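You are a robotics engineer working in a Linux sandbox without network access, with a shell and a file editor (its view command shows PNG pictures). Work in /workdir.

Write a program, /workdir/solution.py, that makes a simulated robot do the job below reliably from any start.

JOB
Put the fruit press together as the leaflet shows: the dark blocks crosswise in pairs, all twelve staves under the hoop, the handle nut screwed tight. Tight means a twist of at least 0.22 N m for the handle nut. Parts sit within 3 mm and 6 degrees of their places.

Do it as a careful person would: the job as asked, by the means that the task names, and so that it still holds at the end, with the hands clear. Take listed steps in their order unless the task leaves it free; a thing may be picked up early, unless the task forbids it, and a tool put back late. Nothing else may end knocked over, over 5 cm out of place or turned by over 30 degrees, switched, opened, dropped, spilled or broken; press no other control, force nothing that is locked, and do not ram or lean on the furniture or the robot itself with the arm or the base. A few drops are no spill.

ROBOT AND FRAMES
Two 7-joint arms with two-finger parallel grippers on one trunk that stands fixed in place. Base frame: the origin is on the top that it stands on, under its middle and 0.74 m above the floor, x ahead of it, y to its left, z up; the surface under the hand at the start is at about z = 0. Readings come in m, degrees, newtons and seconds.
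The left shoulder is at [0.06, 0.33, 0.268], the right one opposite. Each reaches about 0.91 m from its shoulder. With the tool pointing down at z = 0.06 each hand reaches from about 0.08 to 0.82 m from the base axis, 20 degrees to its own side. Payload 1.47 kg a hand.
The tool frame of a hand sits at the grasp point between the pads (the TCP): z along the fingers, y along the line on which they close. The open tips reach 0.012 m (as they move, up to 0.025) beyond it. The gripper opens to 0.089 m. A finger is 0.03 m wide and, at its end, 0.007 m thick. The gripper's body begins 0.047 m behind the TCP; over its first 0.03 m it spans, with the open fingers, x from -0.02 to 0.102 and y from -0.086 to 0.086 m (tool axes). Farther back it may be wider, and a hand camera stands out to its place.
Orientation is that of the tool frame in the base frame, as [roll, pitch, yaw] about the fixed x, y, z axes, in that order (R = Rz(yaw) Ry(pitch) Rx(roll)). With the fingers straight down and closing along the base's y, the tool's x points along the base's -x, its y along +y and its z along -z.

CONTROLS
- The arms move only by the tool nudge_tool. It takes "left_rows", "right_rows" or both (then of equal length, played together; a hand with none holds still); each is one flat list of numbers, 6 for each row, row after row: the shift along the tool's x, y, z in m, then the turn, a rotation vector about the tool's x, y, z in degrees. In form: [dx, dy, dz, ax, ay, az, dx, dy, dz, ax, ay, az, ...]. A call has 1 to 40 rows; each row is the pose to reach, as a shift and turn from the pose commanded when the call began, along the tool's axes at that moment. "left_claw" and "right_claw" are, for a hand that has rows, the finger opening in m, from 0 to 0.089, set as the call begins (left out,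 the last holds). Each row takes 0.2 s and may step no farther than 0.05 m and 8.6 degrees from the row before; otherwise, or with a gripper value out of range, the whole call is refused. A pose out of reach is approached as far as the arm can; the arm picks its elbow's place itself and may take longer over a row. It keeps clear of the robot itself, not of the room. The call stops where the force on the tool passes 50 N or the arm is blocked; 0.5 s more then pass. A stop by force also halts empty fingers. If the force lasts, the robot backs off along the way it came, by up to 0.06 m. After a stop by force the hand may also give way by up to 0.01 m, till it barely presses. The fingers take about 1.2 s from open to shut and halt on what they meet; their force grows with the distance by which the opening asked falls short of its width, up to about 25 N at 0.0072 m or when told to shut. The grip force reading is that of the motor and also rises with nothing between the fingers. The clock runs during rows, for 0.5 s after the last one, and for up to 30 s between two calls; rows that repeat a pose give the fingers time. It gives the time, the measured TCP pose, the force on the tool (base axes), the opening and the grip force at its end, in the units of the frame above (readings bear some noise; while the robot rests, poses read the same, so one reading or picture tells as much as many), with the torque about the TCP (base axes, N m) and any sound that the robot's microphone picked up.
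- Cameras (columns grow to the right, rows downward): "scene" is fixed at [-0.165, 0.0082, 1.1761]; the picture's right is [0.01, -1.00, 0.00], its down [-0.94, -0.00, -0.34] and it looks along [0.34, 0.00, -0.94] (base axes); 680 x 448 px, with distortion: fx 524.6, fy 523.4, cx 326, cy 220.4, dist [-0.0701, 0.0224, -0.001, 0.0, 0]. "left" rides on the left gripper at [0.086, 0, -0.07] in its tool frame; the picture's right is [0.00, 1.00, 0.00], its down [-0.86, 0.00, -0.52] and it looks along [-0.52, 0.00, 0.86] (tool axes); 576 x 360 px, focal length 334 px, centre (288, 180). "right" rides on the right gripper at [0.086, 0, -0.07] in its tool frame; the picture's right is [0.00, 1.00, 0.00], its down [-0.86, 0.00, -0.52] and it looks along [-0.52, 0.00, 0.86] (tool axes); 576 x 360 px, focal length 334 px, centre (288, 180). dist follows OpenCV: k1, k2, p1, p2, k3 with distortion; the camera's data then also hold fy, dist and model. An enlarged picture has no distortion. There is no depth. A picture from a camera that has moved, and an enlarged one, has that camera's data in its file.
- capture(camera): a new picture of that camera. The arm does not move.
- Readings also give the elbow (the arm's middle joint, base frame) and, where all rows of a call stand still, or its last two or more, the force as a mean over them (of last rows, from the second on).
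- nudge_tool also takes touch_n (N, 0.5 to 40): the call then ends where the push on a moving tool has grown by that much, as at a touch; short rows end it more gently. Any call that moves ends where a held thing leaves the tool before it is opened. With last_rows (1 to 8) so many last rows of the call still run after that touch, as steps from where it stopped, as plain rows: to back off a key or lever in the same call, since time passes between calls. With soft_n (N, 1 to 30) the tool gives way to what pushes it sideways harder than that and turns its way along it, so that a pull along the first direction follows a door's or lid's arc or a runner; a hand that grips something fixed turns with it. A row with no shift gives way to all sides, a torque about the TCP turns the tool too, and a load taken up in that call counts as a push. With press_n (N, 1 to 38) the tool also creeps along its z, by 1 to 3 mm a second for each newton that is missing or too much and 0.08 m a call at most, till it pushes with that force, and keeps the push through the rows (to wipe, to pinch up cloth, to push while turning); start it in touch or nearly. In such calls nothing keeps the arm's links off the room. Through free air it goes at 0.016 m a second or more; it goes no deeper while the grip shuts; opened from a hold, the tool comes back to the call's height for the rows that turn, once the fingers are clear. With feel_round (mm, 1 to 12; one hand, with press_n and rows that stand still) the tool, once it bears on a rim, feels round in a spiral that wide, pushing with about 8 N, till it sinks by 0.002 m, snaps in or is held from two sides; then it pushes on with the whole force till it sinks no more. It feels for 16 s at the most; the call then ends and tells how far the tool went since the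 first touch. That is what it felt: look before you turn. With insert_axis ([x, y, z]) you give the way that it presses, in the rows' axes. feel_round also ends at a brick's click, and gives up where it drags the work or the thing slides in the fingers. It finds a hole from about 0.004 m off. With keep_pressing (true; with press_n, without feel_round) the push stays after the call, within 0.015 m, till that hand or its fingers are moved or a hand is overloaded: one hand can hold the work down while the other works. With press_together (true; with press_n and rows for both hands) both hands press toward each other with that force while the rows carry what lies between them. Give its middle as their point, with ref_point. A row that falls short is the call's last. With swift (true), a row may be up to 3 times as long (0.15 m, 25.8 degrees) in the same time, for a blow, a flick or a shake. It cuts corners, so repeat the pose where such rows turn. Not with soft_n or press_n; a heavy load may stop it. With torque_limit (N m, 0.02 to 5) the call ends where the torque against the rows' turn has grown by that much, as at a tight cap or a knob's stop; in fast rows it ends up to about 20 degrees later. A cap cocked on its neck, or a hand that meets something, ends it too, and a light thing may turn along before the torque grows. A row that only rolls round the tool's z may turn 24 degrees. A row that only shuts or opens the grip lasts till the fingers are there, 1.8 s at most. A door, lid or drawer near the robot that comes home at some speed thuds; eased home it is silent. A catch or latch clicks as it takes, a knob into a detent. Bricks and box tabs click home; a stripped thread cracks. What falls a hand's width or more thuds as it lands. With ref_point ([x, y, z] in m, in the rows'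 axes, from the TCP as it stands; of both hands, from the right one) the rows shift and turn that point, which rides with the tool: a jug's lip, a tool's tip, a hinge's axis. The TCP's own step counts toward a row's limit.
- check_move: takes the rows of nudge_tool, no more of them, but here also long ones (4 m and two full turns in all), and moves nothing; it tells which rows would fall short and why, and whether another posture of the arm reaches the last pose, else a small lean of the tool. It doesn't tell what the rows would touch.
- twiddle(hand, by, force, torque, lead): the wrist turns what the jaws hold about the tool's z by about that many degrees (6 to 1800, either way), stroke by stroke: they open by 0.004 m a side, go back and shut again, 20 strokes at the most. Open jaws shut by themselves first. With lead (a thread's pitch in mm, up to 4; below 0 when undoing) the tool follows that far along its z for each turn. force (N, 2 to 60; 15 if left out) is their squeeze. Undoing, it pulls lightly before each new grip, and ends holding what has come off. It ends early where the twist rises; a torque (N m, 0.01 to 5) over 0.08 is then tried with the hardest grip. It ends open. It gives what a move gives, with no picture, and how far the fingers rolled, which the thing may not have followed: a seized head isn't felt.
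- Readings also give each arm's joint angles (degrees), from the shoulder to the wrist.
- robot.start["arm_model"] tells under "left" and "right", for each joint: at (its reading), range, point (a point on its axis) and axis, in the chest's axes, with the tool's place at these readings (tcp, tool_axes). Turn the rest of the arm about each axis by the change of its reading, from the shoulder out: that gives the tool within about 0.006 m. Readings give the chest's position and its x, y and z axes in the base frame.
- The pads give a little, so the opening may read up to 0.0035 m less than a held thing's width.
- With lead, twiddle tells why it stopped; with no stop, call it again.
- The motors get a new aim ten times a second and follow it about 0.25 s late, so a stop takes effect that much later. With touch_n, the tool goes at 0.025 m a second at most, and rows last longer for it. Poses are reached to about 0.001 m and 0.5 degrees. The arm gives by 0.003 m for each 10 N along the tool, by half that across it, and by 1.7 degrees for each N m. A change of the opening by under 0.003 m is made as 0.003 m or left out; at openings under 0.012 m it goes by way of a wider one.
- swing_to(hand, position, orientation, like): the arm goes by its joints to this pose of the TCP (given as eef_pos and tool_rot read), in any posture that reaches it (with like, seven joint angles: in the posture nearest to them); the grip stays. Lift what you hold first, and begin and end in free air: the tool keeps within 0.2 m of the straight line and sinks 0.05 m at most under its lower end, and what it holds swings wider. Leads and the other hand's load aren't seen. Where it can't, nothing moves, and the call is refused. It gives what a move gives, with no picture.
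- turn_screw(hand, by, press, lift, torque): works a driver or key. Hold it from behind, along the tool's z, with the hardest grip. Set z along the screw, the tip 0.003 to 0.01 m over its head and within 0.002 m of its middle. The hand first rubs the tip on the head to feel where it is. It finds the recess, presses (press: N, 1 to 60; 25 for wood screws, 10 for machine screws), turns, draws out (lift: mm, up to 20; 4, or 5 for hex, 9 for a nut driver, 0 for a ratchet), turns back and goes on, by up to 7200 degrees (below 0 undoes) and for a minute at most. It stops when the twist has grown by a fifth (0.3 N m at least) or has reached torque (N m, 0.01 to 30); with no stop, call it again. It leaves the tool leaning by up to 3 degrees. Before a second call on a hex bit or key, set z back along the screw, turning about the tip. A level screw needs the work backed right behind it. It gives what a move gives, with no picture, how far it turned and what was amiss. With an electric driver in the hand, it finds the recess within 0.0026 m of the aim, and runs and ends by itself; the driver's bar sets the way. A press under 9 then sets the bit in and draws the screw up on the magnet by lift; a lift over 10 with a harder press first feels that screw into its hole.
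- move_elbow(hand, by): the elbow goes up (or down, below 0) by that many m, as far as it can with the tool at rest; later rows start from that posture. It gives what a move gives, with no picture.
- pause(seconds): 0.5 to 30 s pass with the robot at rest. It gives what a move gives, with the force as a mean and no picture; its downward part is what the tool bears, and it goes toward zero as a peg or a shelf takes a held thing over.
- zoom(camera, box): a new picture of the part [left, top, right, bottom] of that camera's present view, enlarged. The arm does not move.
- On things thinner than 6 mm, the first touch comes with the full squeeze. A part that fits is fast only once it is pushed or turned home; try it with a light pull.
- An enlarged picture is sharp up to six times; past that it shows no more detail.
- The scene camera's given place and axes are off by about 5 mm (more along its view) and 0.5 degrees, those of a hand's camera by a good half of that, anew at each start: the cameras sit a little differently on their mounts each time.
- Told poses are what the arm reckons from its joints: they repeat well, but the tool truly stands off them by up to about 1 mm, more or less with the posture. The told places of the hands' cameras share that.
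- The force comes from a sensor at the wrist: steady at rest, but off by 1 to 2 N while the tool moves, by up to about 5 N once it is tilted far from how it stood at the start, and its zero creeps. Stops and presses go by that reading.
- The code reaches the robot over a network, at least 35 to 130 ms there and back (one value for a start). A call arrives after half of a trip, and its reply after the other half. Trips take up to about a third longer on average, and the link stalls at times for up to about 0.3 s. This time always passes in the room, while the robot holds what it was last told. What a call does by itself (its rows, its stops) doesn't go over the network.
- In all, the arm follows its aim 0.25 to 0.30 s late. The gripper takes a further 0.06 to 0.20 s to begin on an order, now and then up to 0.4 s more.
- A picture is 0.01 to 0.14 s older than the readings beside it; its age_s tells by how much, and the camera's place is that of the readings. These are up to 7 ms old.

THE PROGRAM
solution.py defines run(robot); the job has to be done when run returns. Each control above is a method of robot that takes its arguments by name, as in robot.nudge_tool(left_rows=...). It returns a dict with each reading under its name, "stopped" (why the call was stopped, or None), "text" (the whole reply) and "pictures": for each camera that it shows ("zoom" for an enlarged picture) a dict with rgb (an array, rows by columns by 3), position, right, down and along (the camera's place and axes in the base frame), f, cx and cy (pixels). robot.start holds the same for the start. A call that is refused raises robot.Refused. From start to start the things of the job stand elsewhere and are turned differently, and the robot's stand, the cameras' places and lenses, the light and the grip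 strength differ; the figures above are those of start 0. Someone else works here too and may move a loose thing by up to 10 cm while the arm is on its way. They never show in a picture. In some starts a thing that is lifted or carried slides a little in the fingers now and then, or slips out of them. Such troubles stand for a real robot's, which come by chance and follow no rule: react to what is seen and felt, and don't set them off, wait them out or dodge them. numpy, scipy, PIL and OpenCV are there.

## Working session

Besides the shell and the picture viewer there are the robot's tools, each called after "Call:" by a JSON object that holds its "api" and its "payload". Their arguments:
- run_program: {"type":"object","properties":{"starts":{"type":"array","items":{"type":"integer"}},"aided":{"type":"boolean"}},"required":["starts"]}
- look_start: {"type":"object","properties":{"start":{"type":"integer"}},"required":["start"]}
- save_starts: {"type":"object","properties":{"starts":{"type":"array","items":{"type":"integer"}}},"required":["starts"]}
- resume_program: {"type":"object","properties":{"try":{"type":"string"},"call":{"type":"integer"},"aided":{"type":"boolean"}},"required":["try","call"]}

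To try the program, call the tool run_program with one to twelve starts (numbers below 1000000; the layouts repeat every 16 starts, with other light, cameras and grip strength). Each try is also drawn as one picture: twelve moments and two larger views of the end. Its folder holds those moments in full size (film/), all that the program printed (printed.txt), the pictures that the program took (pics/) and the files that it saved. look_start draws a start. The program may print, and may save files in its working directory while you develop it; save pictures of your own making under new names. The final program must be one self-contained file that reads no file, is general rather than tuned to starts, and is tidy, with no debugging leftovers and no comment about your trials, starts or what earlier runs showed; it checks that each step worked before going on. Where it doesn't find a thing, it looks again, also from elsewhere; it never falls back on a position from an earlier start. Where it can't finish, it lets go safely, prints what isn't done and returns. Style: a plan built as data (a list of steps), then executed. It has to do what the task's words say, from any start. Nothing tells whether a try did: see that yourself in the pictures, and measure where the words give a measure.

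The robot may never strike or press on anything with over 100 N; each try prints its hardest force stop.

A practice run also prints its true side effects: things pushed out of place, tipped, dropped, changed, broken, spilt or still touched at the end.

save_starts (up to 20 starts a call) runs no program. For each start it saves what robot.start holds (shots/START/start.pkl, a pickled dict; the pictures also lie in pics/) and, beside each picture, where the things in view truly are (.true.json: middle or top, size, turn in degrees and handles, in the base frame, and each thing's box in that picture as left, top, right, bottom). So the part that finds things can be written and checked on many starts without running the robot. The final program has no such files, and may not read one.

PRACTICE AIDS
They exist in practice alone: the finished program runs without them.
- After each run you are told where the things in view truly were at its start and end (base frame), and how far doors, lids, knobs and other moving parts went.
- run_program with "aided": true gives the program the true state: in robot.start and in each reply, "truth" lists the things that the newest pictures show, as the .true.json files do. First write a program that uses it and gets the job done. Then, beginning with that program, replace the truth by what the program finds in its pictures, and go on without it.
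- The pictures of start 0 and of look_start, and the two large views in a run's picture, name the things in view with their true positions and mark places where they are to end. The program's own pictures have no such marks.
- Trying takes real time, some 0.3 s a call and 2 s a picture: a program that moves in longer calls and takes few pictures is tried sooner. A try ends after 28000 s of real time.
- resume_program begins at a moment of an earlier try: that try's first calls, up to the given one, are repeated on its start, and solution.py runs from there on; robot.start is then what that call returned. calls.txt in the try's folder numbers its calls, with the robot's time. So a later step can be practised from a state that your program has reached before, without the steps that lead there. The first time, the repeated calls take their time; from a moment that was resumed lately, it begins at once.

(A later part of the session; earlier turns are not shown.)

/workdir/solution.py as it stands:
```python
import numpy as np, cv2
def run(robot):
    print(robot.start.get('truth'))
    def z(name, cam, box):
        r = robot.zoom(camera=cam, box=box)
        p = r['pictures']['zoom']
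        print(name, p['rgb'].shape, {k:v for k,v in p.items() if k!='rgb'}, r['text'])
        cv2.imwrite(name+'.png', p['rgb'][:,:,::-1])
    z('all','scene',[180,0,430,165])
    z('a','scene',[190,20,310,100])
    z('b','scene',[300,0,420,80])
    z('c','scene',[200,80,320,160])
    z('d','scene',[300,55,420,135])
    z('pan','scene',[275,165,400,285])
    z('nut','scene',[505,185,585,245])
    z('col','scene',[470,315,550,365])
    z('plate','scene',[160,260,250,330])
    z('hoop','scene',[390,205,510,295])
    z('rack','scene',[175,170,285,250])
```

Call:
{"api": "run_program", "payload": {"starts": [12], "aided": true}}

```text
start 12: the program ran to its end; ended at 2 s after 11 calls; force stops 0; side effects: none; picture: runs/003_start12/film.png
truly, at the start (base frame, m): press pan middle [0.318, 0.08, 0.068], turned -90.0 degrees; oak stave middle [0.374, 0.338, 0.056], turned -5.0 degrees; oak stave middle [0.37, 0.289, 0.056], turned -5.0 degrees; oak stave middle [0.366, 0.239, 0.056], turned -5.0 degrees; oak stave middle [0.43, 0.334, 0.056], turned -5.0 degrees; oak stave middle [0.426, 0.284, 0.056], turned -5.0 degrees; oak stave middle [0.421, 0.234, 0.056], turned -5.0 degrees; oak stave middle [0.411, -0.087, 0.056], turned -4.0 degrees; oak stave middle [0.408, -0.137, 0.056], turned -4.0 degrees; oak stave middle [0.404, -0.187, 0.056], turned -4.0 degrees; oak stave middle [0.467, -0.091, 0.056], turned -4.0 degrees; oak stave middle [0.464, -0.141, 0.056], turned -4.0 degrees; oak stave middle [0.46, -0.191, 0.056], turned -4.0 degrees; dark press block middle [0.119, 0.212, 0.013], turned -128.0 degrees; dark press block middle [0.491, 0.429, 0.013], turned -124.0 degrees; dark press block middle [0.392, 0.446, 0.013],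 turned 79.0 degrees
truly, at the end (base frame, m): press pan middle [0.318, 0.08, 0.068], turned -90.0 degrees; oak stave middle [0.374, 0.338, 0.056], turned -5.0 degrees; oak stave middle [0.37, 0.289, 0.056], turned -5.0 degrees; oak stave middle [0.366, 0.239, 0.056], turned -5.0 degrees; oak stave middle [0.43, 0.334, 0.056], turned -5.0 degrees; oak stave middle [0.426, 0.284, 0.056], turned -5.0 degrees; oak stave middle [0.421, 0.234, 0.056], turned -5.0 degrees; oak stave middle [0.411, -0.087, 0.056], turned -4.0 degrees; oak stave middle [0.408, -0.137, 0.056], turned -4.0 degrees; oak stave middle [0.404, -0.187, 0.056], turned -4.0 degrees; oak stave middle [0.467, -0.091, 0.056], turned -4.0 degrees; oak stave middle [0.464, -0.141, 0.056], turned -4.0 degrees; oak stave middle [0.46, -0.191, 0.056], turned -4.0 degrees; dark press block middle [0.119, 0.212, 0.013], turned -128.0 degrees; dark press block middle [0.491, 0.429, 0.013], turned -124.0 degrees; dark press block middle [0.392, 0.446, 0.013], turned 79.0 degrees
f': 3185.6, 'cx': 151.5, 'cy': 1222.3, 'age_s': 0.101} 5.48 times; it has an f, cx and cy of its own
c (449, 680, 3) {'position': array([-0.0579,  0.1997,  1.1452]), 'right': array([-0.247, -0.969,  0.   ]), 'down': array([-0.9087,  0.2317, -0.3473]), 'along': array([ 0.3366, -0.0858, -0.9377]), 'f': 3223.1, 'cx': 708.0, 'cy': 784.8, 'age_s': 0.082} 5.54 times; it has an f, cx and cy of its own
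d (449, 680, 3) {'position': array([-0.0579,  0.1997,  1.1452]), 'right': array([-0.247, -0.969,  0.   ]), 'down': array([-0.9087,  0.2317, -0.3473]), 'along': array([ 0.3366, -0.0858, -0.9377]), 'f': 3219.7, 'cx': 150.5, 'cy': 923.5, 'age_s': 0.099} 5.53 times; it has an f, cx and cy of its own
pan (449, 680, 3) {'position': array([-0.0579,  0.1997,  1.1452]), 'right': array([-0.247, -0.969,  0.   ]), 'down': array([-0.9087,  0.2317, -0.3473]), 'along': array([ 0.3366, -0.0858, -0.9377]), 'f': 2168.9, 'cx': 296.8, 'cy': 207.1, 'age_s': 0.093} 3.73 times; it has an f, cx and cy of its own
nut (449, 680, 3) {'position': array([-0.0579,  0.1997,  1.1452]), 'right': array([-0.247, -0.969,  0.   ]), 'down': array([-0.9087,  0.2317, -0.3473]), 'along': array([ 0.3366, -0.0858, -0.9377]), 'f': 4285.3, 'cx': -1290.7, 'cy': 263.8, 'age_s': 0.097} 7.37 times; it has an f, cx and cy of its own
col (449, 680, 3) {'position': array([-0.0579,  0.1997,  1.1452]), 'right': array([-0.247, -0.969,  0.   ]), 'down': array([-0.9087,  0.2317, -0.3473]), 'along': array([ 0.3366, -0.0858, -0.9377]), 'f': 4798.4, 'cx': -1195.2, 'cy': -776.6, 'age_s': 0.081} 8.25 times; it has an f, cx and cy of its own
plate (449, 680, 3) {'position': array([-0.0579,  0.1997,  1.1452]), 'right': array([-0.247, -0.969,  0.   ]), 'down': array([-0.9087,  0.2317, -0.3473]), 'along': array([ 0.3366, -0.0858, -0.9377]), 'f': 3672.3, 'cx': 1108.4, 'cy': -251.0, 'age_s': 0.104} 6.31 times; it has an f, cx and cy of its own
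hoop (449, 680, 3) {'position': array([-0.0579,  0.1997,  1.1452]), 'right': array([-0.247, -0.969,  0.   ]), 'down': array([-0.9087,  0.2317, -0.3473]), 'along': array([ 0.3366, -0.0858, -0.9377]), 'f': 2871.9, 'cx': -276.2, 'cy': 76.3, 'age_s': 0.088} 4.94 times; it has an f, cx and cy of its own
rack (449, 680, 3) {'position': array([-0.0579,  0.1997,  1.1452]), 'right': array([-0.247, -0.969,  0.   ]), 'down': array([-0.9087,  0.2317, -0.3473]), 'along': array([ 0.3366, -0.0858, -0.9377]), 'f': 3244.0, 'cx': 877.5, 'cy': 282.6, 'age_s': 0.105} 5.58 times; it has an f, cx and cy of its own
```

```bash
cd /workdir; ls -R runs/003_start12 | head -60; cd runs/003_start12; cat calls.txt; python3 -c "
import cv2, numpy as np,glob
def L(n): return cv2.imread(glob.glob('**/'+n+'.png',recursive=True)[0])
cv2.imwrite('/workdir/tmp/a.png', np.vstack([np.hstack([L('a'),L('b')]),np.hstack([L('c'),L('d')])]))
cv2.imwrite('/workdir/tmp/b.png', np.vstack([np.hstack([L('pan'),L('nut')]),np.hstack([L('col'),L('plate')]),np.hstack([L('hoop'),L('rack')])]))
"
```

```text
runs/003_start12:
a.png
all.png
b.png
c.png
calls.txt
col.png
d.png
film
film.png
hoop.png
nut.png
pan.png
pics
plate.png
printed.txt
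rack.png
solution.py

runs/003_start12/film:
00_0s.png
01_0s.png
02_0s.png
03_0s.png
04_0s.png
05_0s.png
06_2s.png
07_2s.png
08_2s.png
09_2s.png
10_2s.png
11_2s.png

runs/003_start12/pics:
000_left.json
000_left.png
000_right.json
000_right.png
000_scene.json
000_scene.png
001_zoom.json
001_zoom.png
002_zoom.json
002_zoom.png
003_zoom.json
003_zoom.png
004_zoom.json
004_zoom.png
005_zoom.json
005_zoom.png
006_zoom.json
006_zoom.png
007_zoom.json
007_zoom.png
008_zoom.json
008_zoom.png
009_zoom.json
009_zoom.png
010_zoom.json
010_zoom.png
1 0.1 s zoom
2 0.3 s zoom
3 0.5 s zoom
4 0.6 s zoom
5 0.8 s zoom
6 1.1 s zoom
7 1.2 s zoom
8 1.4 s zoom
9 1.6 s zoom
10 1.7 s zoom
11 1.9 s zoom
```

View /workdir/tmp/a.png

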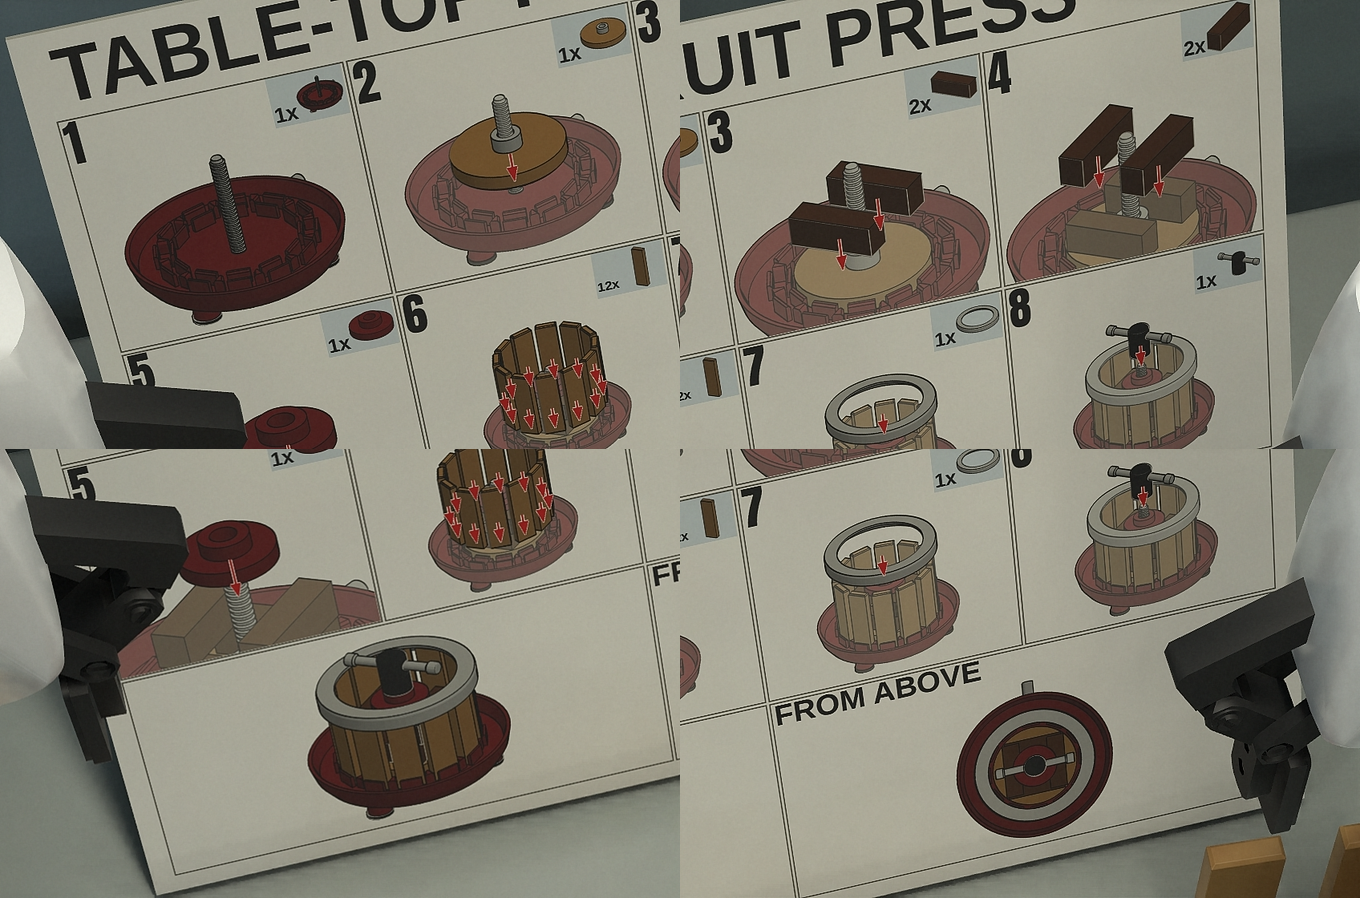

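View /workdir/tmp/b.png

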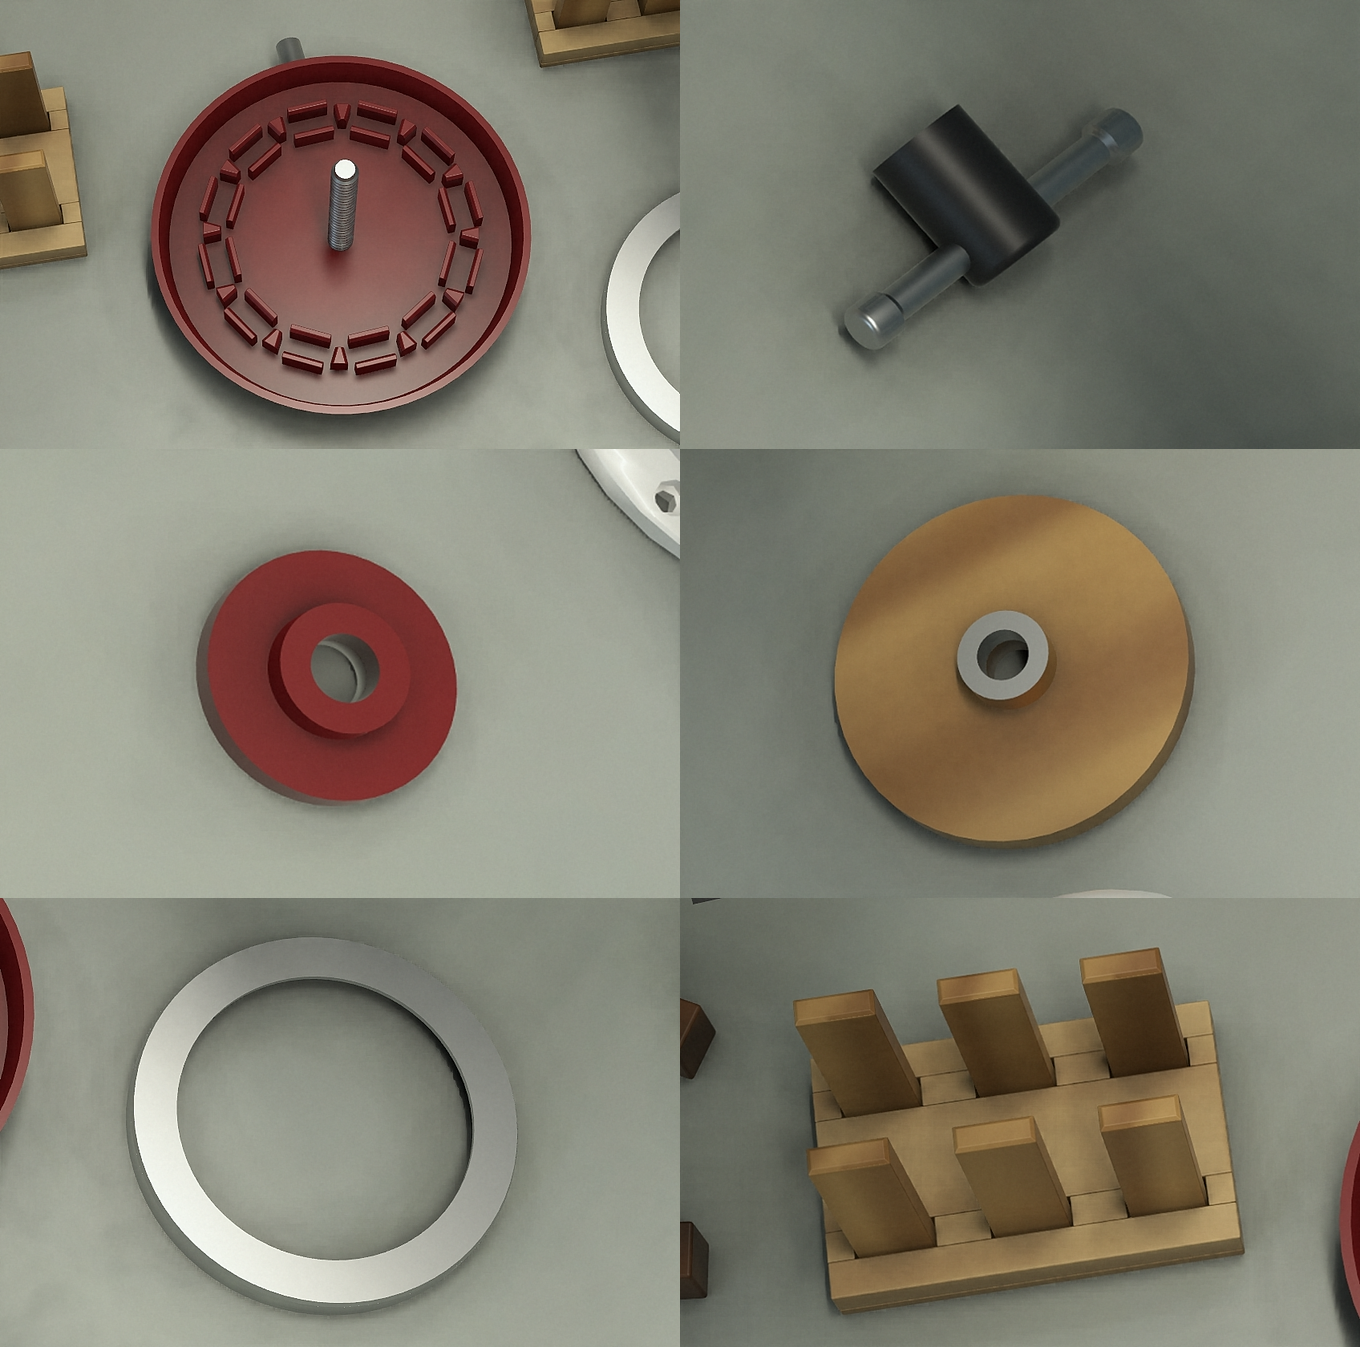

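```bash
cd /workdir; mkdir -p dev; cat > dev/base0.py <<'EOF'
import numpy as np, cv2, pickle, json, time
from scipy.spatial.transform import Rotation as Rot
CAM_P=np.array([0.086,0,-0.07])
def rpy2R(r): return Rot.from_euler('xyz',r,degrees=True).as_matrix()
def R2rpy(R): return Rot.from_matrix(R).as_euler('xyz',degrees=True)
def Rz(a): return Rot.from_euler('z',a,degrees=True).as_matrix()
def Ry(a): return Rot.from_euler('y',a,degrees=True).as_matrix()
def Rx(a): return Rot.from_euler('x',a,degrees=True).as_matrix()
DOWN=np.diag([-1.,1,-1])
CA=31.05
class X:
    def __init__(s,robot):
        s.r=robot; s.last=robot.start; s.log=[]
    def pose(s,h): return np.array(s.last[h+'_eef_pos']), rpy2R(s.last[h+'_tool_rot'])
    def call(s,name,**k):
        t=time.time()
        r=getattr(s.r,name)(**k)
        if 'left_eef_pos' in r: s.last=r
        return r
    def rows(s,h,p,R,step=0.04,ang=7,n=None):
        p0,R0=s.pose(h)
        d=R0.T@(np.array(p)-p0); w=Rot.from_matrix(R0.T@R).as_rotvec(degrees=True)
        n=n or max(1,int(np.ceil(max(np.linalg.norm(d)/step,np.linalg.norm(w)/ang))))
        return [float(v) for i in range(1,n+1) for v in list(d*i/n)+list(w*i/n)]
    def move(s,h,p,R,step=0.04,ang=7,claw=None,hold=0,**k):
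        rows=s.rows(h,p,R,step,ang)
        rows+=rows[-6:]*hold
        while len(rows)>240:
            s.call('nudge_tool',**{h+'_rows':rows[:240]},**k)
            rows=s.rows(h,p,R,step,ang)
        if claw is not None: k[h+'_claw']=claw
        r=s.call('nudge_tool',**{h+'_rows':rows},**k)
        e=np.array(r[h+'_eef_pos'])-p
        print('move',h,np.round(p,4),'err',np.round(e*1000,1),'stop',r['stopped'],'F',r[h+'_contact_force'],'q',r[h+'_joint angles'],list(r.get('pictures',{})),'t',r['clock'])
        return r
    def claw(s,h,w,n=1,**k):
        r=s.call('nudge_tool',**{h+'_rows':[0.]*6*n,h+'_claw':w},**k)
        print('claw',h,w,r[h+'_opening'],r[h+'_grasp_force'],r['clock'])
        return r
    def view(s,h,target,dist,az,el):
        """camera looks at target, heading az, el degrees below the horizon"""
        R=Rz(az)@Ry((el-(90-CA)))@DOWN
        along=R@np.array([-np.sin(np.radians(CA)),0,np.cos(np.radians(CA))])
        c=np.array(target)-dist*along
        return s.move(h,c-R@CAM_P,R)
    def snap(s,name,cam,box=None):
        r=s.call('capture',camera=cam) if box is None else s.call('zoom',camera=cam,box=box)
        p=r['pictures'][cam if box is None else 'zoom']
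        cv2.imwrite(name+'.png',p['rgb'][:,:,::-1])
        d={k:v for k,v in p.items()}
        d['state']={k:v for k,v in s.last.items() if k not in('pictures',)}
        d['truth']=r.get('truth'); d['cam']=cam
        pickle.dump(d,open(name+'.pkl','wb'))
        return p
EOF
cat dev/base0.py > solution.py; cat >> solution.py <<'EOF'
def run(robot):
    x=X(robot)
    x.move('right',[0.3,-0.35,0.35],DOWN)
    print(x.last['text'])
    print([k for k in x.last])
    x.view('left',[0.62,0.13,0.12],0.33,0,45)
    print(x.snap('leaf','left')['rgb'].shape)
    for i,b in enumerate([[100,0,292,120],[284,0,476,120],[100,100,292,220],[284,100,476,220]]):
        x.snap(f'leaf{i}','left',b)
    pan=np.array([0.318,0.08,0.04])
    for i,(az,el) in enumerate([(0,90),(0,60),(-60,60),(-60,35),(-120,60)]):
        x.view('left',pan,0.28,az,el)
        x.snap(f'pan{i}','left')
        x.snap(f'pan{i}z','left',[108,67,468,293])
    x.move('left',[0.3,0.15,0.3],DOWN)
    x.view('right',[0.3,0.15,0.33],0.33,90,40)
    x.snap('g0','right'); x.snap('g0z','right',[108,67,468,293])
    print(x.last['text'])
EOF
```

```text
(no output)
```

Call:
{"api": "run_program", "payload": {"starts": [12], "aided": true}}

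```text
start 12: the program ran to its end; ended at 24 s after 26 calls; force stops 0; side effects: none; picture: runs/004_start12/film.png
truly, at the start (base frame, m): press pan middle [0.318, 0.08, 0.068], turned -90.0 degrees; oak stave middle [0.374, 0.338, 0.056], turned -5.0 degrees; oak stave middle [0.37, 0.289, 0.056], turned -5.0 degrees; oak stave middle [0.366, 0.239, 0.056], turned -5.0 degrees; oak stave middle [0.43, 0.334, 0.056], turned -5.0 degrees; oak stave middle [0.426, 0.284, 0.056], turned -5.0 degrees; oak stave middle [0.421, 0.234, 0.056], turned -5.0 degrees; oak stave middle [0.411, -0.087, 0.056], turned -4.0 degrees; oak stave middle [0.408, -0.137, 0.056], turned -4.0 degrees; oak stave middle [0.404, -0.187, 0.056], turned -4.0 degrees; oak stave middle [0.467, -0.091, 0.056], turned -4.0 degrees; oak stave middle [0.464, -0.141, 0.056], turned -4.0 degrees; oak stave middle [0.46, -0.191, 0.056], turned -4.0 degrees; dark press block middle [0.119, 0.212, 0.013], turned -128.0 degrees; dark press block middle [0.491, 0.429, 0.013], turned -124.0 degrees; dark press block middle [0.392, 0.446, 0.013], turned 79.0 degrees
truly, at the end (base frame, m): press pan middle [0.318, 0.08, 0.068], turned -90.0 degrees; oak stave middle [0.374, 0.338, 0.056], turned -5.0 degrees; oak stave middle [0.37, 0.289, 0.056], turned -5.0 degrees; oak stave middle [0.366, 0.239, 0.056], turned -5.0 degrees; oak stave middle [0.43, 0.334, 0.056], turned -5.0 degrees; oak stave middle [0.426, 0.284, 0.056], turned -5.0 degrees; oak stave middle [0.421, 0.234, 0.056], turned -5.0 degrees; oak stave middle [0.411, -0.087, 0.056], turned -4.0 degrees; oak stave middle [0.408, -0.137, 0.056], turned -4.0 degrees; oak stave middle [0.404, -0.187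, 0.056], turned -4.0 degrees; oak stave middle [0.467, -0.091, 0.056], turned -4.0 degrees; oak stave middle [0.464, -0.141, 0.056], turned -4.0 degrees; oak stave middle [0.46, -0.191, 0.056], turned -4.0 degrees; dark press block middle [0.119, 0.212, 0.013], turned -128.0 degrees; dark press block middle [0.491, 0.429, 0.013], turned -124.0 degrees; dark press block middle [0.392, 0.446, 0.013], turned 79.0 degrees
right_torque', 'right_opening', 'right_grasp_force', 'right_joint angles', 'right_elbow', "right joints allow a turn about the tool's z of", 'chest position', 'chest axes', 'truth', 'pictures']
move left [0.487  0.13   0.3061] err [-0.5 -0.3 -0. ] stop None F [-0.4, 0.0, 0.6] q [97.8, -24.7, -59.2, 118.0, -32.8, 67.2, -130.1] [] t 4.8
(360, 576, 3)
move left [0.3556 0.08   0.2157] err [ 0.3  0.6 -0.1] stop None F [0.4, -1.1, -0.6] q [139.1, -24.7, -99.3, 112.2, -3.3, 87.0, -135.2] [] t 7.8
move left [0.2627 0.08   0.2109] err [ 0.4 -0.4  0.2] stop None F [0.4, 0.0, -0.2] q [94.3, -35.9, -38.6, 144.9, -22.5, 66.8, -108.9] [] t 9.8
move left [0.2904 0.1279 0.2109] err [ 0.3 -0.8 -0.3] stop None F [0.3, -0.4, 0.2] q [101.0, -49.5, -49.1, 145.3, -35.8, 76.4, -166.1] [] t 12.6
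move left [0.2568 0.186  0.1715] err [-0.9  0.4 -0.1] stop None F [-1.0, 0.2, 0.4] q [68.7, -95.6, -50.4, 177.2, -53.4, 73.4, -173.4] [] t 14.4
move left [0.3456 0.1279 0.2109] err [-41.9  26.5 -18.2] stop None F [-0.4, 0.0, 0.6] q [129.9, -115.8, -49.7, 150.5, -72.4, 121.6, -175.3] [] t 16.5
move left [0.3  0.15 0.3 ] err [0.  0.3 1. ] stop None F [0.1, 0.0, 0.1] q [123.8, -73.0, -45.3, 131.1, -45.7, 108.5, -90.5] [] t 20.3
move right [0.3    0.0013 0.5038] err [   1.9 -310.3 -132.6] stop stopped in row 4 (right hand): the arm was blocked (forearm on something outside); the commanded pose is now the measured one F [0.1, -0.2, -0.1] q [40.8, -51.6, -19.7, 130.9, -14.9, 96.0, -164.1] [] t 23.3
clock: 23.3
left_eef_pos: [0.3001, 0.1502, 0.3009]
left_tool_rot: [179.8, 0.0, 179.9]
left_contact_force: [-0.1, -0.2, 0.1]
left_torque: [0.03, -0.01, 0.0]
left_opening: 0.0889
left_grasp_force: 0.1
left_joint angles: [123.9, -73.0, -45.3, 131.1, -45.8, 108.5, -90.6]
left_elbow: [0.241, 0.5331, 0.389]
right_eef_pos: [0.3019, -0.309, 0.3712]
right_tool_rot: [178.7, 2.4, -170.0]
right_contact_force: [0.1, -0.2, -0.1]
right_torque: [0.03, 0.02, 0.0]
right_opening: 0.0889
right_grasp_force: 0.1
right_joint angles: [40.8, -51.6, -19.7, 130.9, -14.9, 96.0, -164.1]
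right_elbow: [-0.0791, -0.4729, 0.4889]
right joints allow a turn about the tool's z of: [360.0, -90.0]
the right forearm leant on something, up to 147 N
chest position: [0.0001, 0.0001, 0.268]
chest axes: [[1.0, 0.0, 0.0], [0.0, 1.0, 0.0], [0.0, 0.0, 1.0]]
hardest press of base, trunk or arm so far: 147 N
stops so far: 1
stopped in row 4 (right hand): the arm was blocked (forearm on something outside); the commanded pose is now the measured one
```

View /workdir/runs/004_start12/film.png

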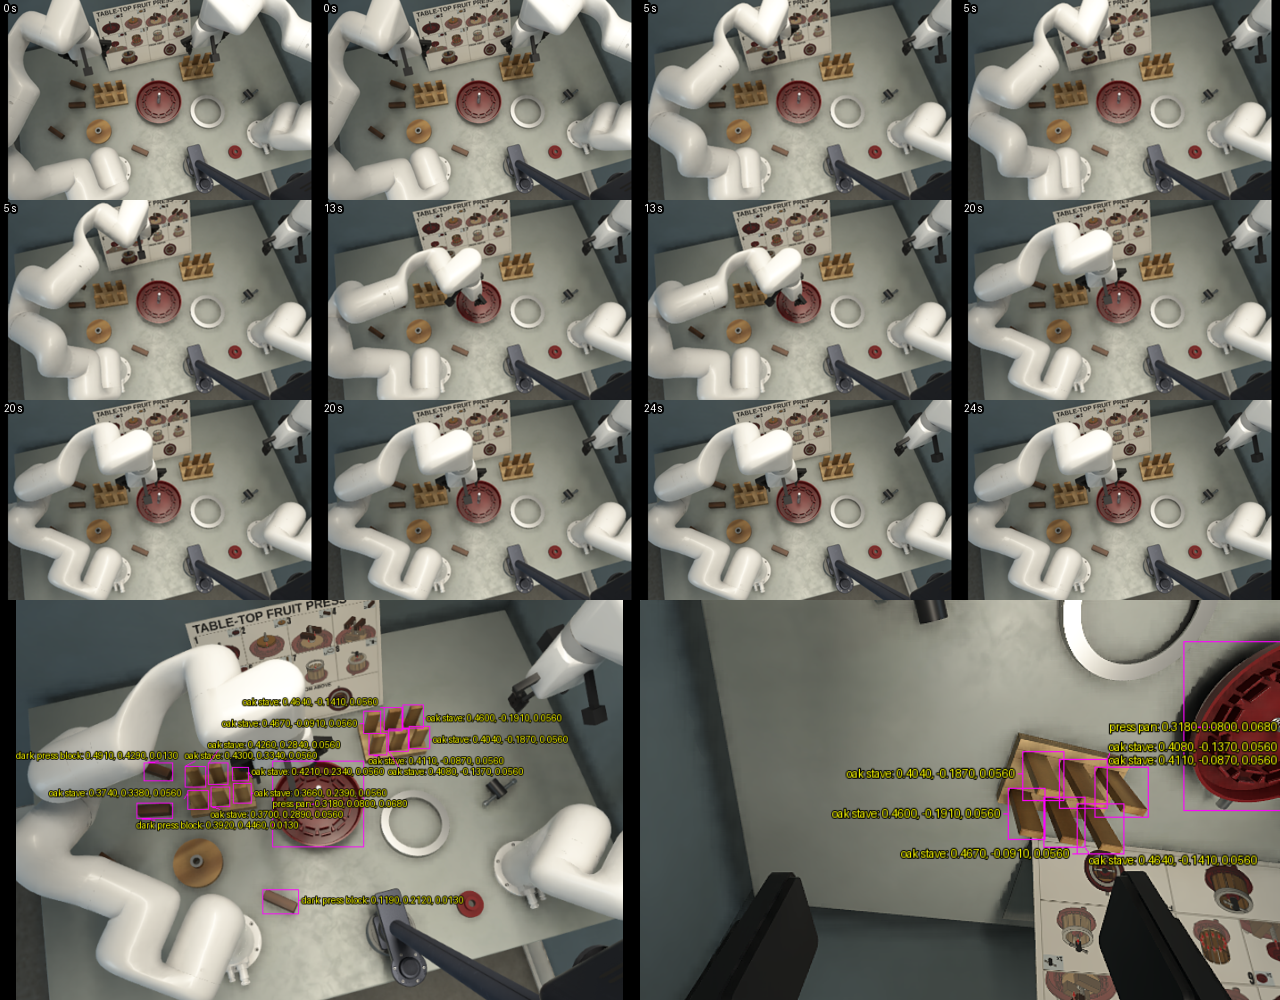

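```bash
cd /workdir/runs/004_start12; cut -c1-300 printed.txt | head -40; ls film; python3 -c "
import cv2, numpy as np,glob
def L(n): return cv2.imread(n+'.png')
cv2.imwrite('/workdir/tmp/a.png', np.vstack([np.hstack([L('leaf0'),L('leaf1')]),np.hstack([L('leaf2'),L('leaf3')]),np.hstack([L('leaf'),L('pan0')])])[::-1,::-1])
cv2.imwrite('/workdir/tmp/b.png', np.vstack([np.hstack([L('pan0z'),L('pan1z')]),np.hstack([L('pan2z'),L('pan3z')]),np.hstack([L('pan4z'),L('g0')])]))
"
```

```text
move right [ 0.3  -0.35  0.35] err [0.1 0.7 0.1] stop None F [-0.1, 0.0, -0.2] q [36.2, -52.5, -22.6, 133.4, -17.8, 96.4, -160.1] [] t 2.8
clock: 2.8
left_eef_pos: [0.4087, 0.3052, 0.3625]
left_tool_rot: [-180.0, 0.0, -180.0]
left_contact_force: [-0.1, -0.4, 0.4]
left_torque: [0.06, -0.01, 0.0]
left_opening: 0.0889
left_grasp_force: 0.0
left_joint angles: [80.1, -47.0, -47.1, 116.0, -32.9, 98.6, -141.7]
left_elbow: [0.0649, 0.5241, 0.4941]
right_eef_pos: [0.3001, -0.3493, 0.3501]
right_tool_rot: [180.0, 0.0, 180.0]
right_contact_force: [-0.1, 0.0, -0.2]
right_torque: [0.0, 0.0, 0.0]
right_opening: 0.0889
right_grasp_force: 0.0
right_joint angles: [36.2, -52.5, -22.6, 133.4, -17.8, 96.4, -160.1]
right_elbow: [-0.0919, -0.4662, 0.485]
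right joints allow a turn about the tool's z of: [360.0, -90.0]
chest position: [0.0001, 0.0001, 0.268]
chest axes: [[1.0, 0.0, 0.0], [0.0, 1.0, 0.0], [0.0, 0.0, 1.0]]
['stopped', 'text', 'clock', 'left_eef_pos', 'left_tool_rot', 'left_contact_force', 'left_torque', 'left_opening', 'left_grasp_force', 'left_joint angles', 'left_elbow', 'right_eef_pos', 'right_tool_rot', 'right_contact_force', 'right_torque', 'right_opening', 'right_grasp_force', 'right_joint angle
move left [0.487  0.13   0.3061] err [-0.5 -0.3 -0. ] stop None F [-0.4, 0.0, 0.6] q [97.8, -24.7, -59.2, 118.0, -32.8, 67.2, -130.1] [] t 4.8
(360, 576, 3)
move left [0.3556 0.08   0.2157] err [ 0.3  0.6 -0.1] stop None F [0.4, -1.1, -0.6] q [139.1, -24.7, -99.3, 112.2, -3.3, 87.0, -135.2] [] t 7.8
move left [0.2627 0.08   0.2109] err [ 0.4 -0.4  0.2] stop None F [0.4, 0.0, -0.2] q [94.3, -35.9, -38.6, 144.9, -22.5, 66.8, -108.9] [] t 9.8
move left [0.2904 0.1279 0.2109] err [ 0.3 -0.8 -0.3] stop None F [0.3, -0.4, 0.2] q [101.0, -49.5, -49.1, 145.3, -35.8, 76.4, -166.1] [] t 12.6
move left [0.2568 0.186  0.1715] err [-0.9  0.4 -0.1] stop None F [-1.0, 0.2, 0.4] q [68.7, -95.6, -50.4, 177.2, -53.4, 73.4, -173.4] [] t 14.4
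move left [0.3456 0.1279 0.2109] err [-41.9  26.5 -18.2] stop None F [-0.4, 0.0, 0.6] q [129.9, -115.8, -49.7, 150.5, -72.4, 121.6, -175.3] [] t 16.5
move left [0.3  0.15 0.3 ] err [0.  0.3 1. ] stop None F [0.1, 0.0, 0.1] q [123.8, -73.0, -45.3, 131.1, -45.7, 108.5, -90.5] [] t 20.3
move right [0.3    0.0013 0.5038] err [   1.9 -310.3 -132.6] stop stopped in row 4 (right hand): the arm was blocked (forearm on something outside); the commanded pose is now the measured one F [0.1, -0.2, -0.1] q [40.8, -51.6, -19.7, 130.9, -14.9, 96.0, -164.1] [] t 23.3
clock: 23.3
left_eef_pos: [0.3001, 0.1502, 0.3009]
left_tool_rot: [179.8, 0.0, 179.9]
left_contact_force: [-0.1, -0.2, 0.1]
left_torque: [0.03, -0.01, 0.0]
left_opening: 0.0889
left_grasp_force: 0.1
left_joint angles: [123.9, -73.0, -45.3, 131.1, -45.8, 108.5, -90.6]
left_elbow: [0.241, 0.5331, 0.389]
00_0s.png
01_0s.png
02_5s.png
03_5s.png
04_5s.png
05_13s.png
06_13s.png
07_20s.png
08_20s.png
09_20s.png
10_24s.png
11_24s.png
```

View /workdir/tmp/a.png

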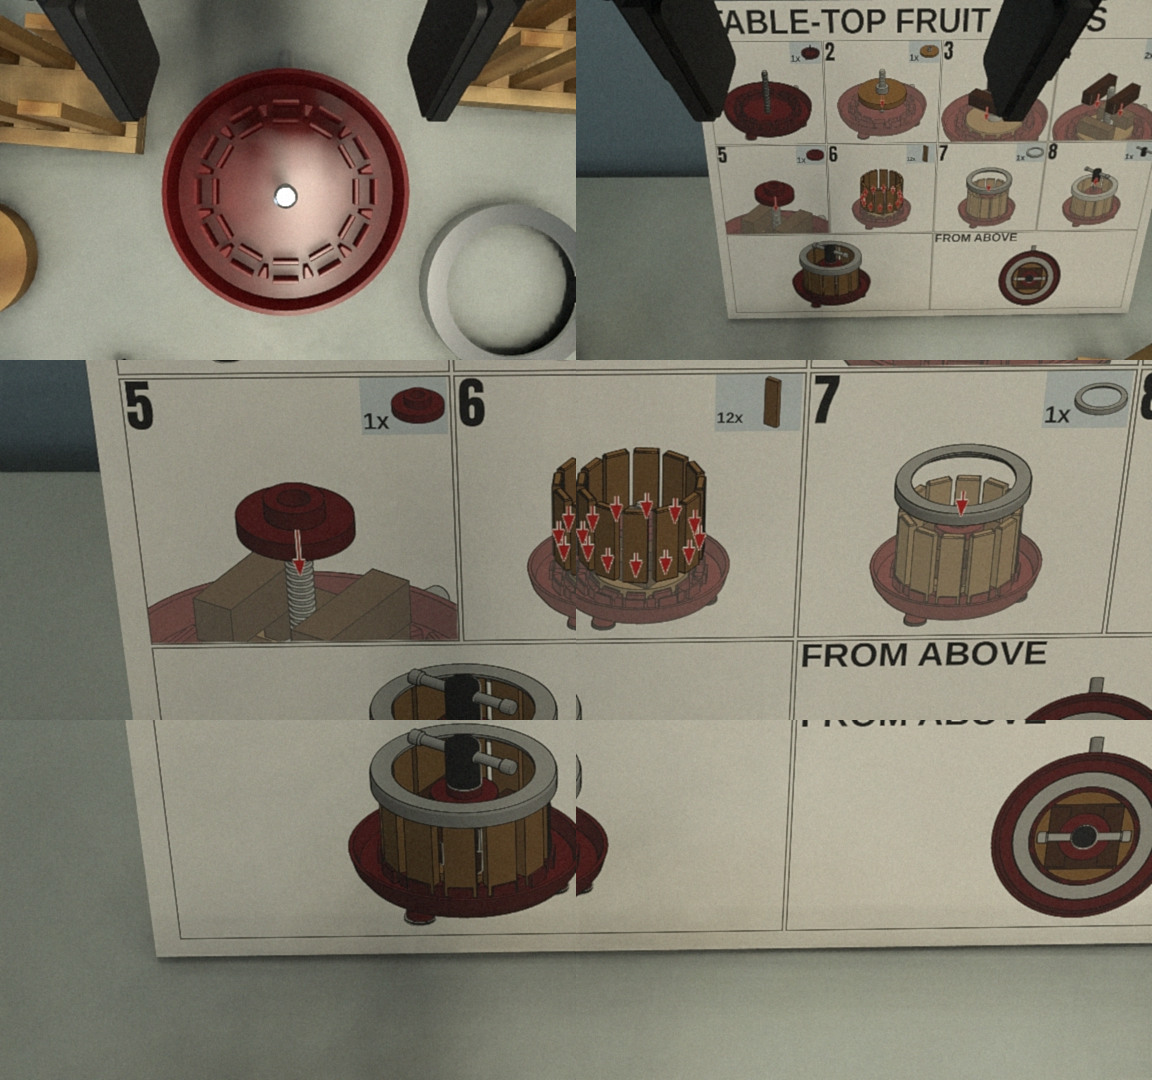

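View /workdir/tmp/b.png

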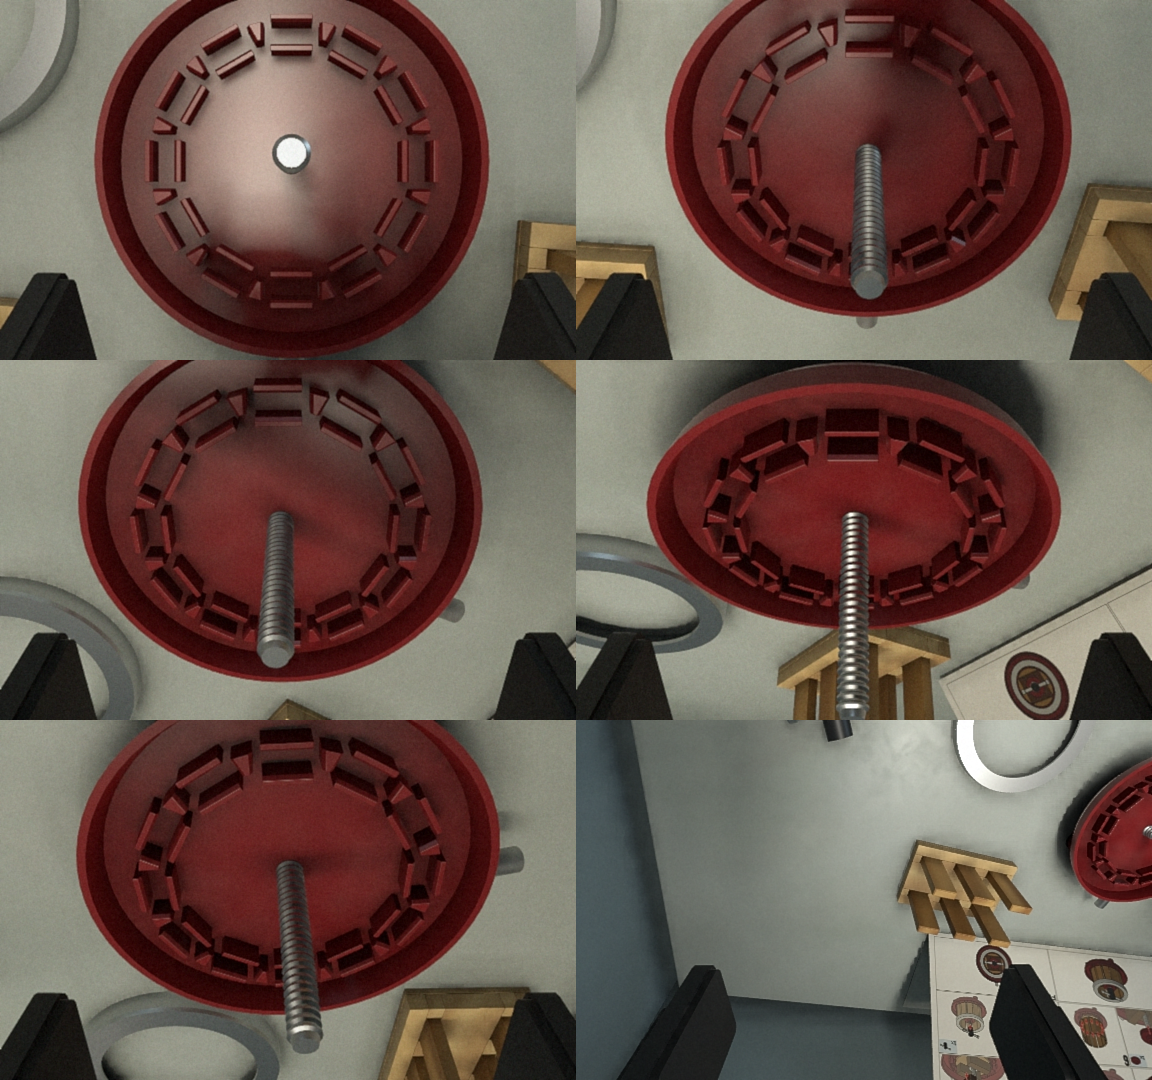

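```bash
cd /workdir; cat > dev/util.py <<'EOF'
import numpy as np, cv2, pickle, json
def proj(c,P):
    P=np.asarray(P,float); d=P-np.asarray(c['position'])
    x=d@np.asarray(c['right']); y=d@np.asarray(c['down']); z=d@np.asarray(c['along'])
    z=np.maximum(z,1e-6)
    x=x/z;y=y/z
    if 'dist' in c and c.get('model')=='radial':
        k1,k2,p1,p2,k3=c['dist']; r2=np.minimum(x*x+y*y,2.0); g=1+k1*r2+k2*r2*r2+k3*r2**3
        x,y=x*g+2*p1*x*y+p2*(r2+2*x*x), y*g+p1*(r2+2*y*y)+2*p2*x*y
    return np.stack([c['f']*x+c['cx'],c.get('fy',c['f'])*y+c['cy']],-1)
def ortho(c,x0,x1,y0,y1,res,z=0):
    xs=np.arange(x1,x0,-res); ys=np.arange(y1,y0,-res)
    X,Y=np.meshgrid(xs,ys,indexing='ij')
    uv=proj(c,np.stack([X,Y,np.full_like(X,z)],-1)).astype(np.float32)
    return cv2.remap(np.ascontiguousarray(c['rgb'][:,:,::-1]),uv[...,0]-0.5,uv[...,1]-0.5,cv2.INTER_LINEAR)
EOF
python3 -c "
import sys; sys.path.insert(0,'dev')
from util import *
ims=[]
for i in range(16):
    s=pickle.load(open(f'shots/{i}/start.pkl','rb'))
    c=s['pictures']['scene']; print(i,c.get('model'),c.get('dist'),c['f'])
    im=ortho(c,-0.2,0.9,-1.1,1.0,0.004)
    r=ortho(s['pictures']['right'],-0.2,0.9,-1.1,1.0,0.004)
    m=(im.sum(2)==0); im[m]=r[m]
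    for y in np.arange(-1.0,1.0,0.1):
        u=int((1.0-y)/0.004); cv2.line(im,(u,0),(u,12 if abs(y*2-round(y*2))>.01 else 275),(0,255,255),1)
    for x in np.arange(0,0.9,0.1):
        v=int((0.9-x)/0.004); cv2.line(im,(0,v),(12 if abs(x*2-round(x*2))>.01 else 525,v),(0,255,255),1)
    cv2.putText(im,str(i),(20,40),0,1,(0,0,255),2)
    ims.append(im)
for g in range(2):
    cv2.imwrite(f'tmp/m{g}.png',np.vstack([np.hstack(ims[8*g+2*k:8*g+2*k+2]) for k in range(4)]))
"
```

```text
0 radial [-0.0701  0.0224 -0.001   0.      0.    ] 524.6
1 radial [-0.0701  0.0224 -0.001   0.      0.    ] 581.8
2 radial [-0.0701  0.0224 -0.001   0.      0.    ] 581.8
3 radial [-0.0701  0.0224 -0.001   0.      0.    ] 581.8
4 radial [-0.0701  0.0224 -0.001   0.      0.    ] 541.3
5 radial [-0.0701  0.0224 -0.001   0.      0.    ] 581.8
6 radial [-0.0701  0.0224 -0.001   0.      0.    ] 519.9
7 radial [-0.0701  0.0224 -0.001   0.      0.    ] 581.8
8 radial [-0.0701  0.0224 -0.001   0.      0.    ] 510.9
9 radial [-0.0701  0.0224 -0.001   0.      0.    ] 498.6
10 radial [-0.0701  0.0224 -0.001   0.      0.    ] 482.2
11 radial [-0.0701  0.0224 -0.001   0.      0.    ] 530.3
12 radial [-0.0701  0.0224 -0.001   0.      0.    ] 581.8
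13 radial [-0.0701  0.0224 -0.001   0.      0.    ] 581.8
14 radial [-0.0701  0.0224 -0.001   0.      0.    ] 335.6
15 radial [-0.0701  0.0224 -0.001   0.      0.    ] 453.2
```

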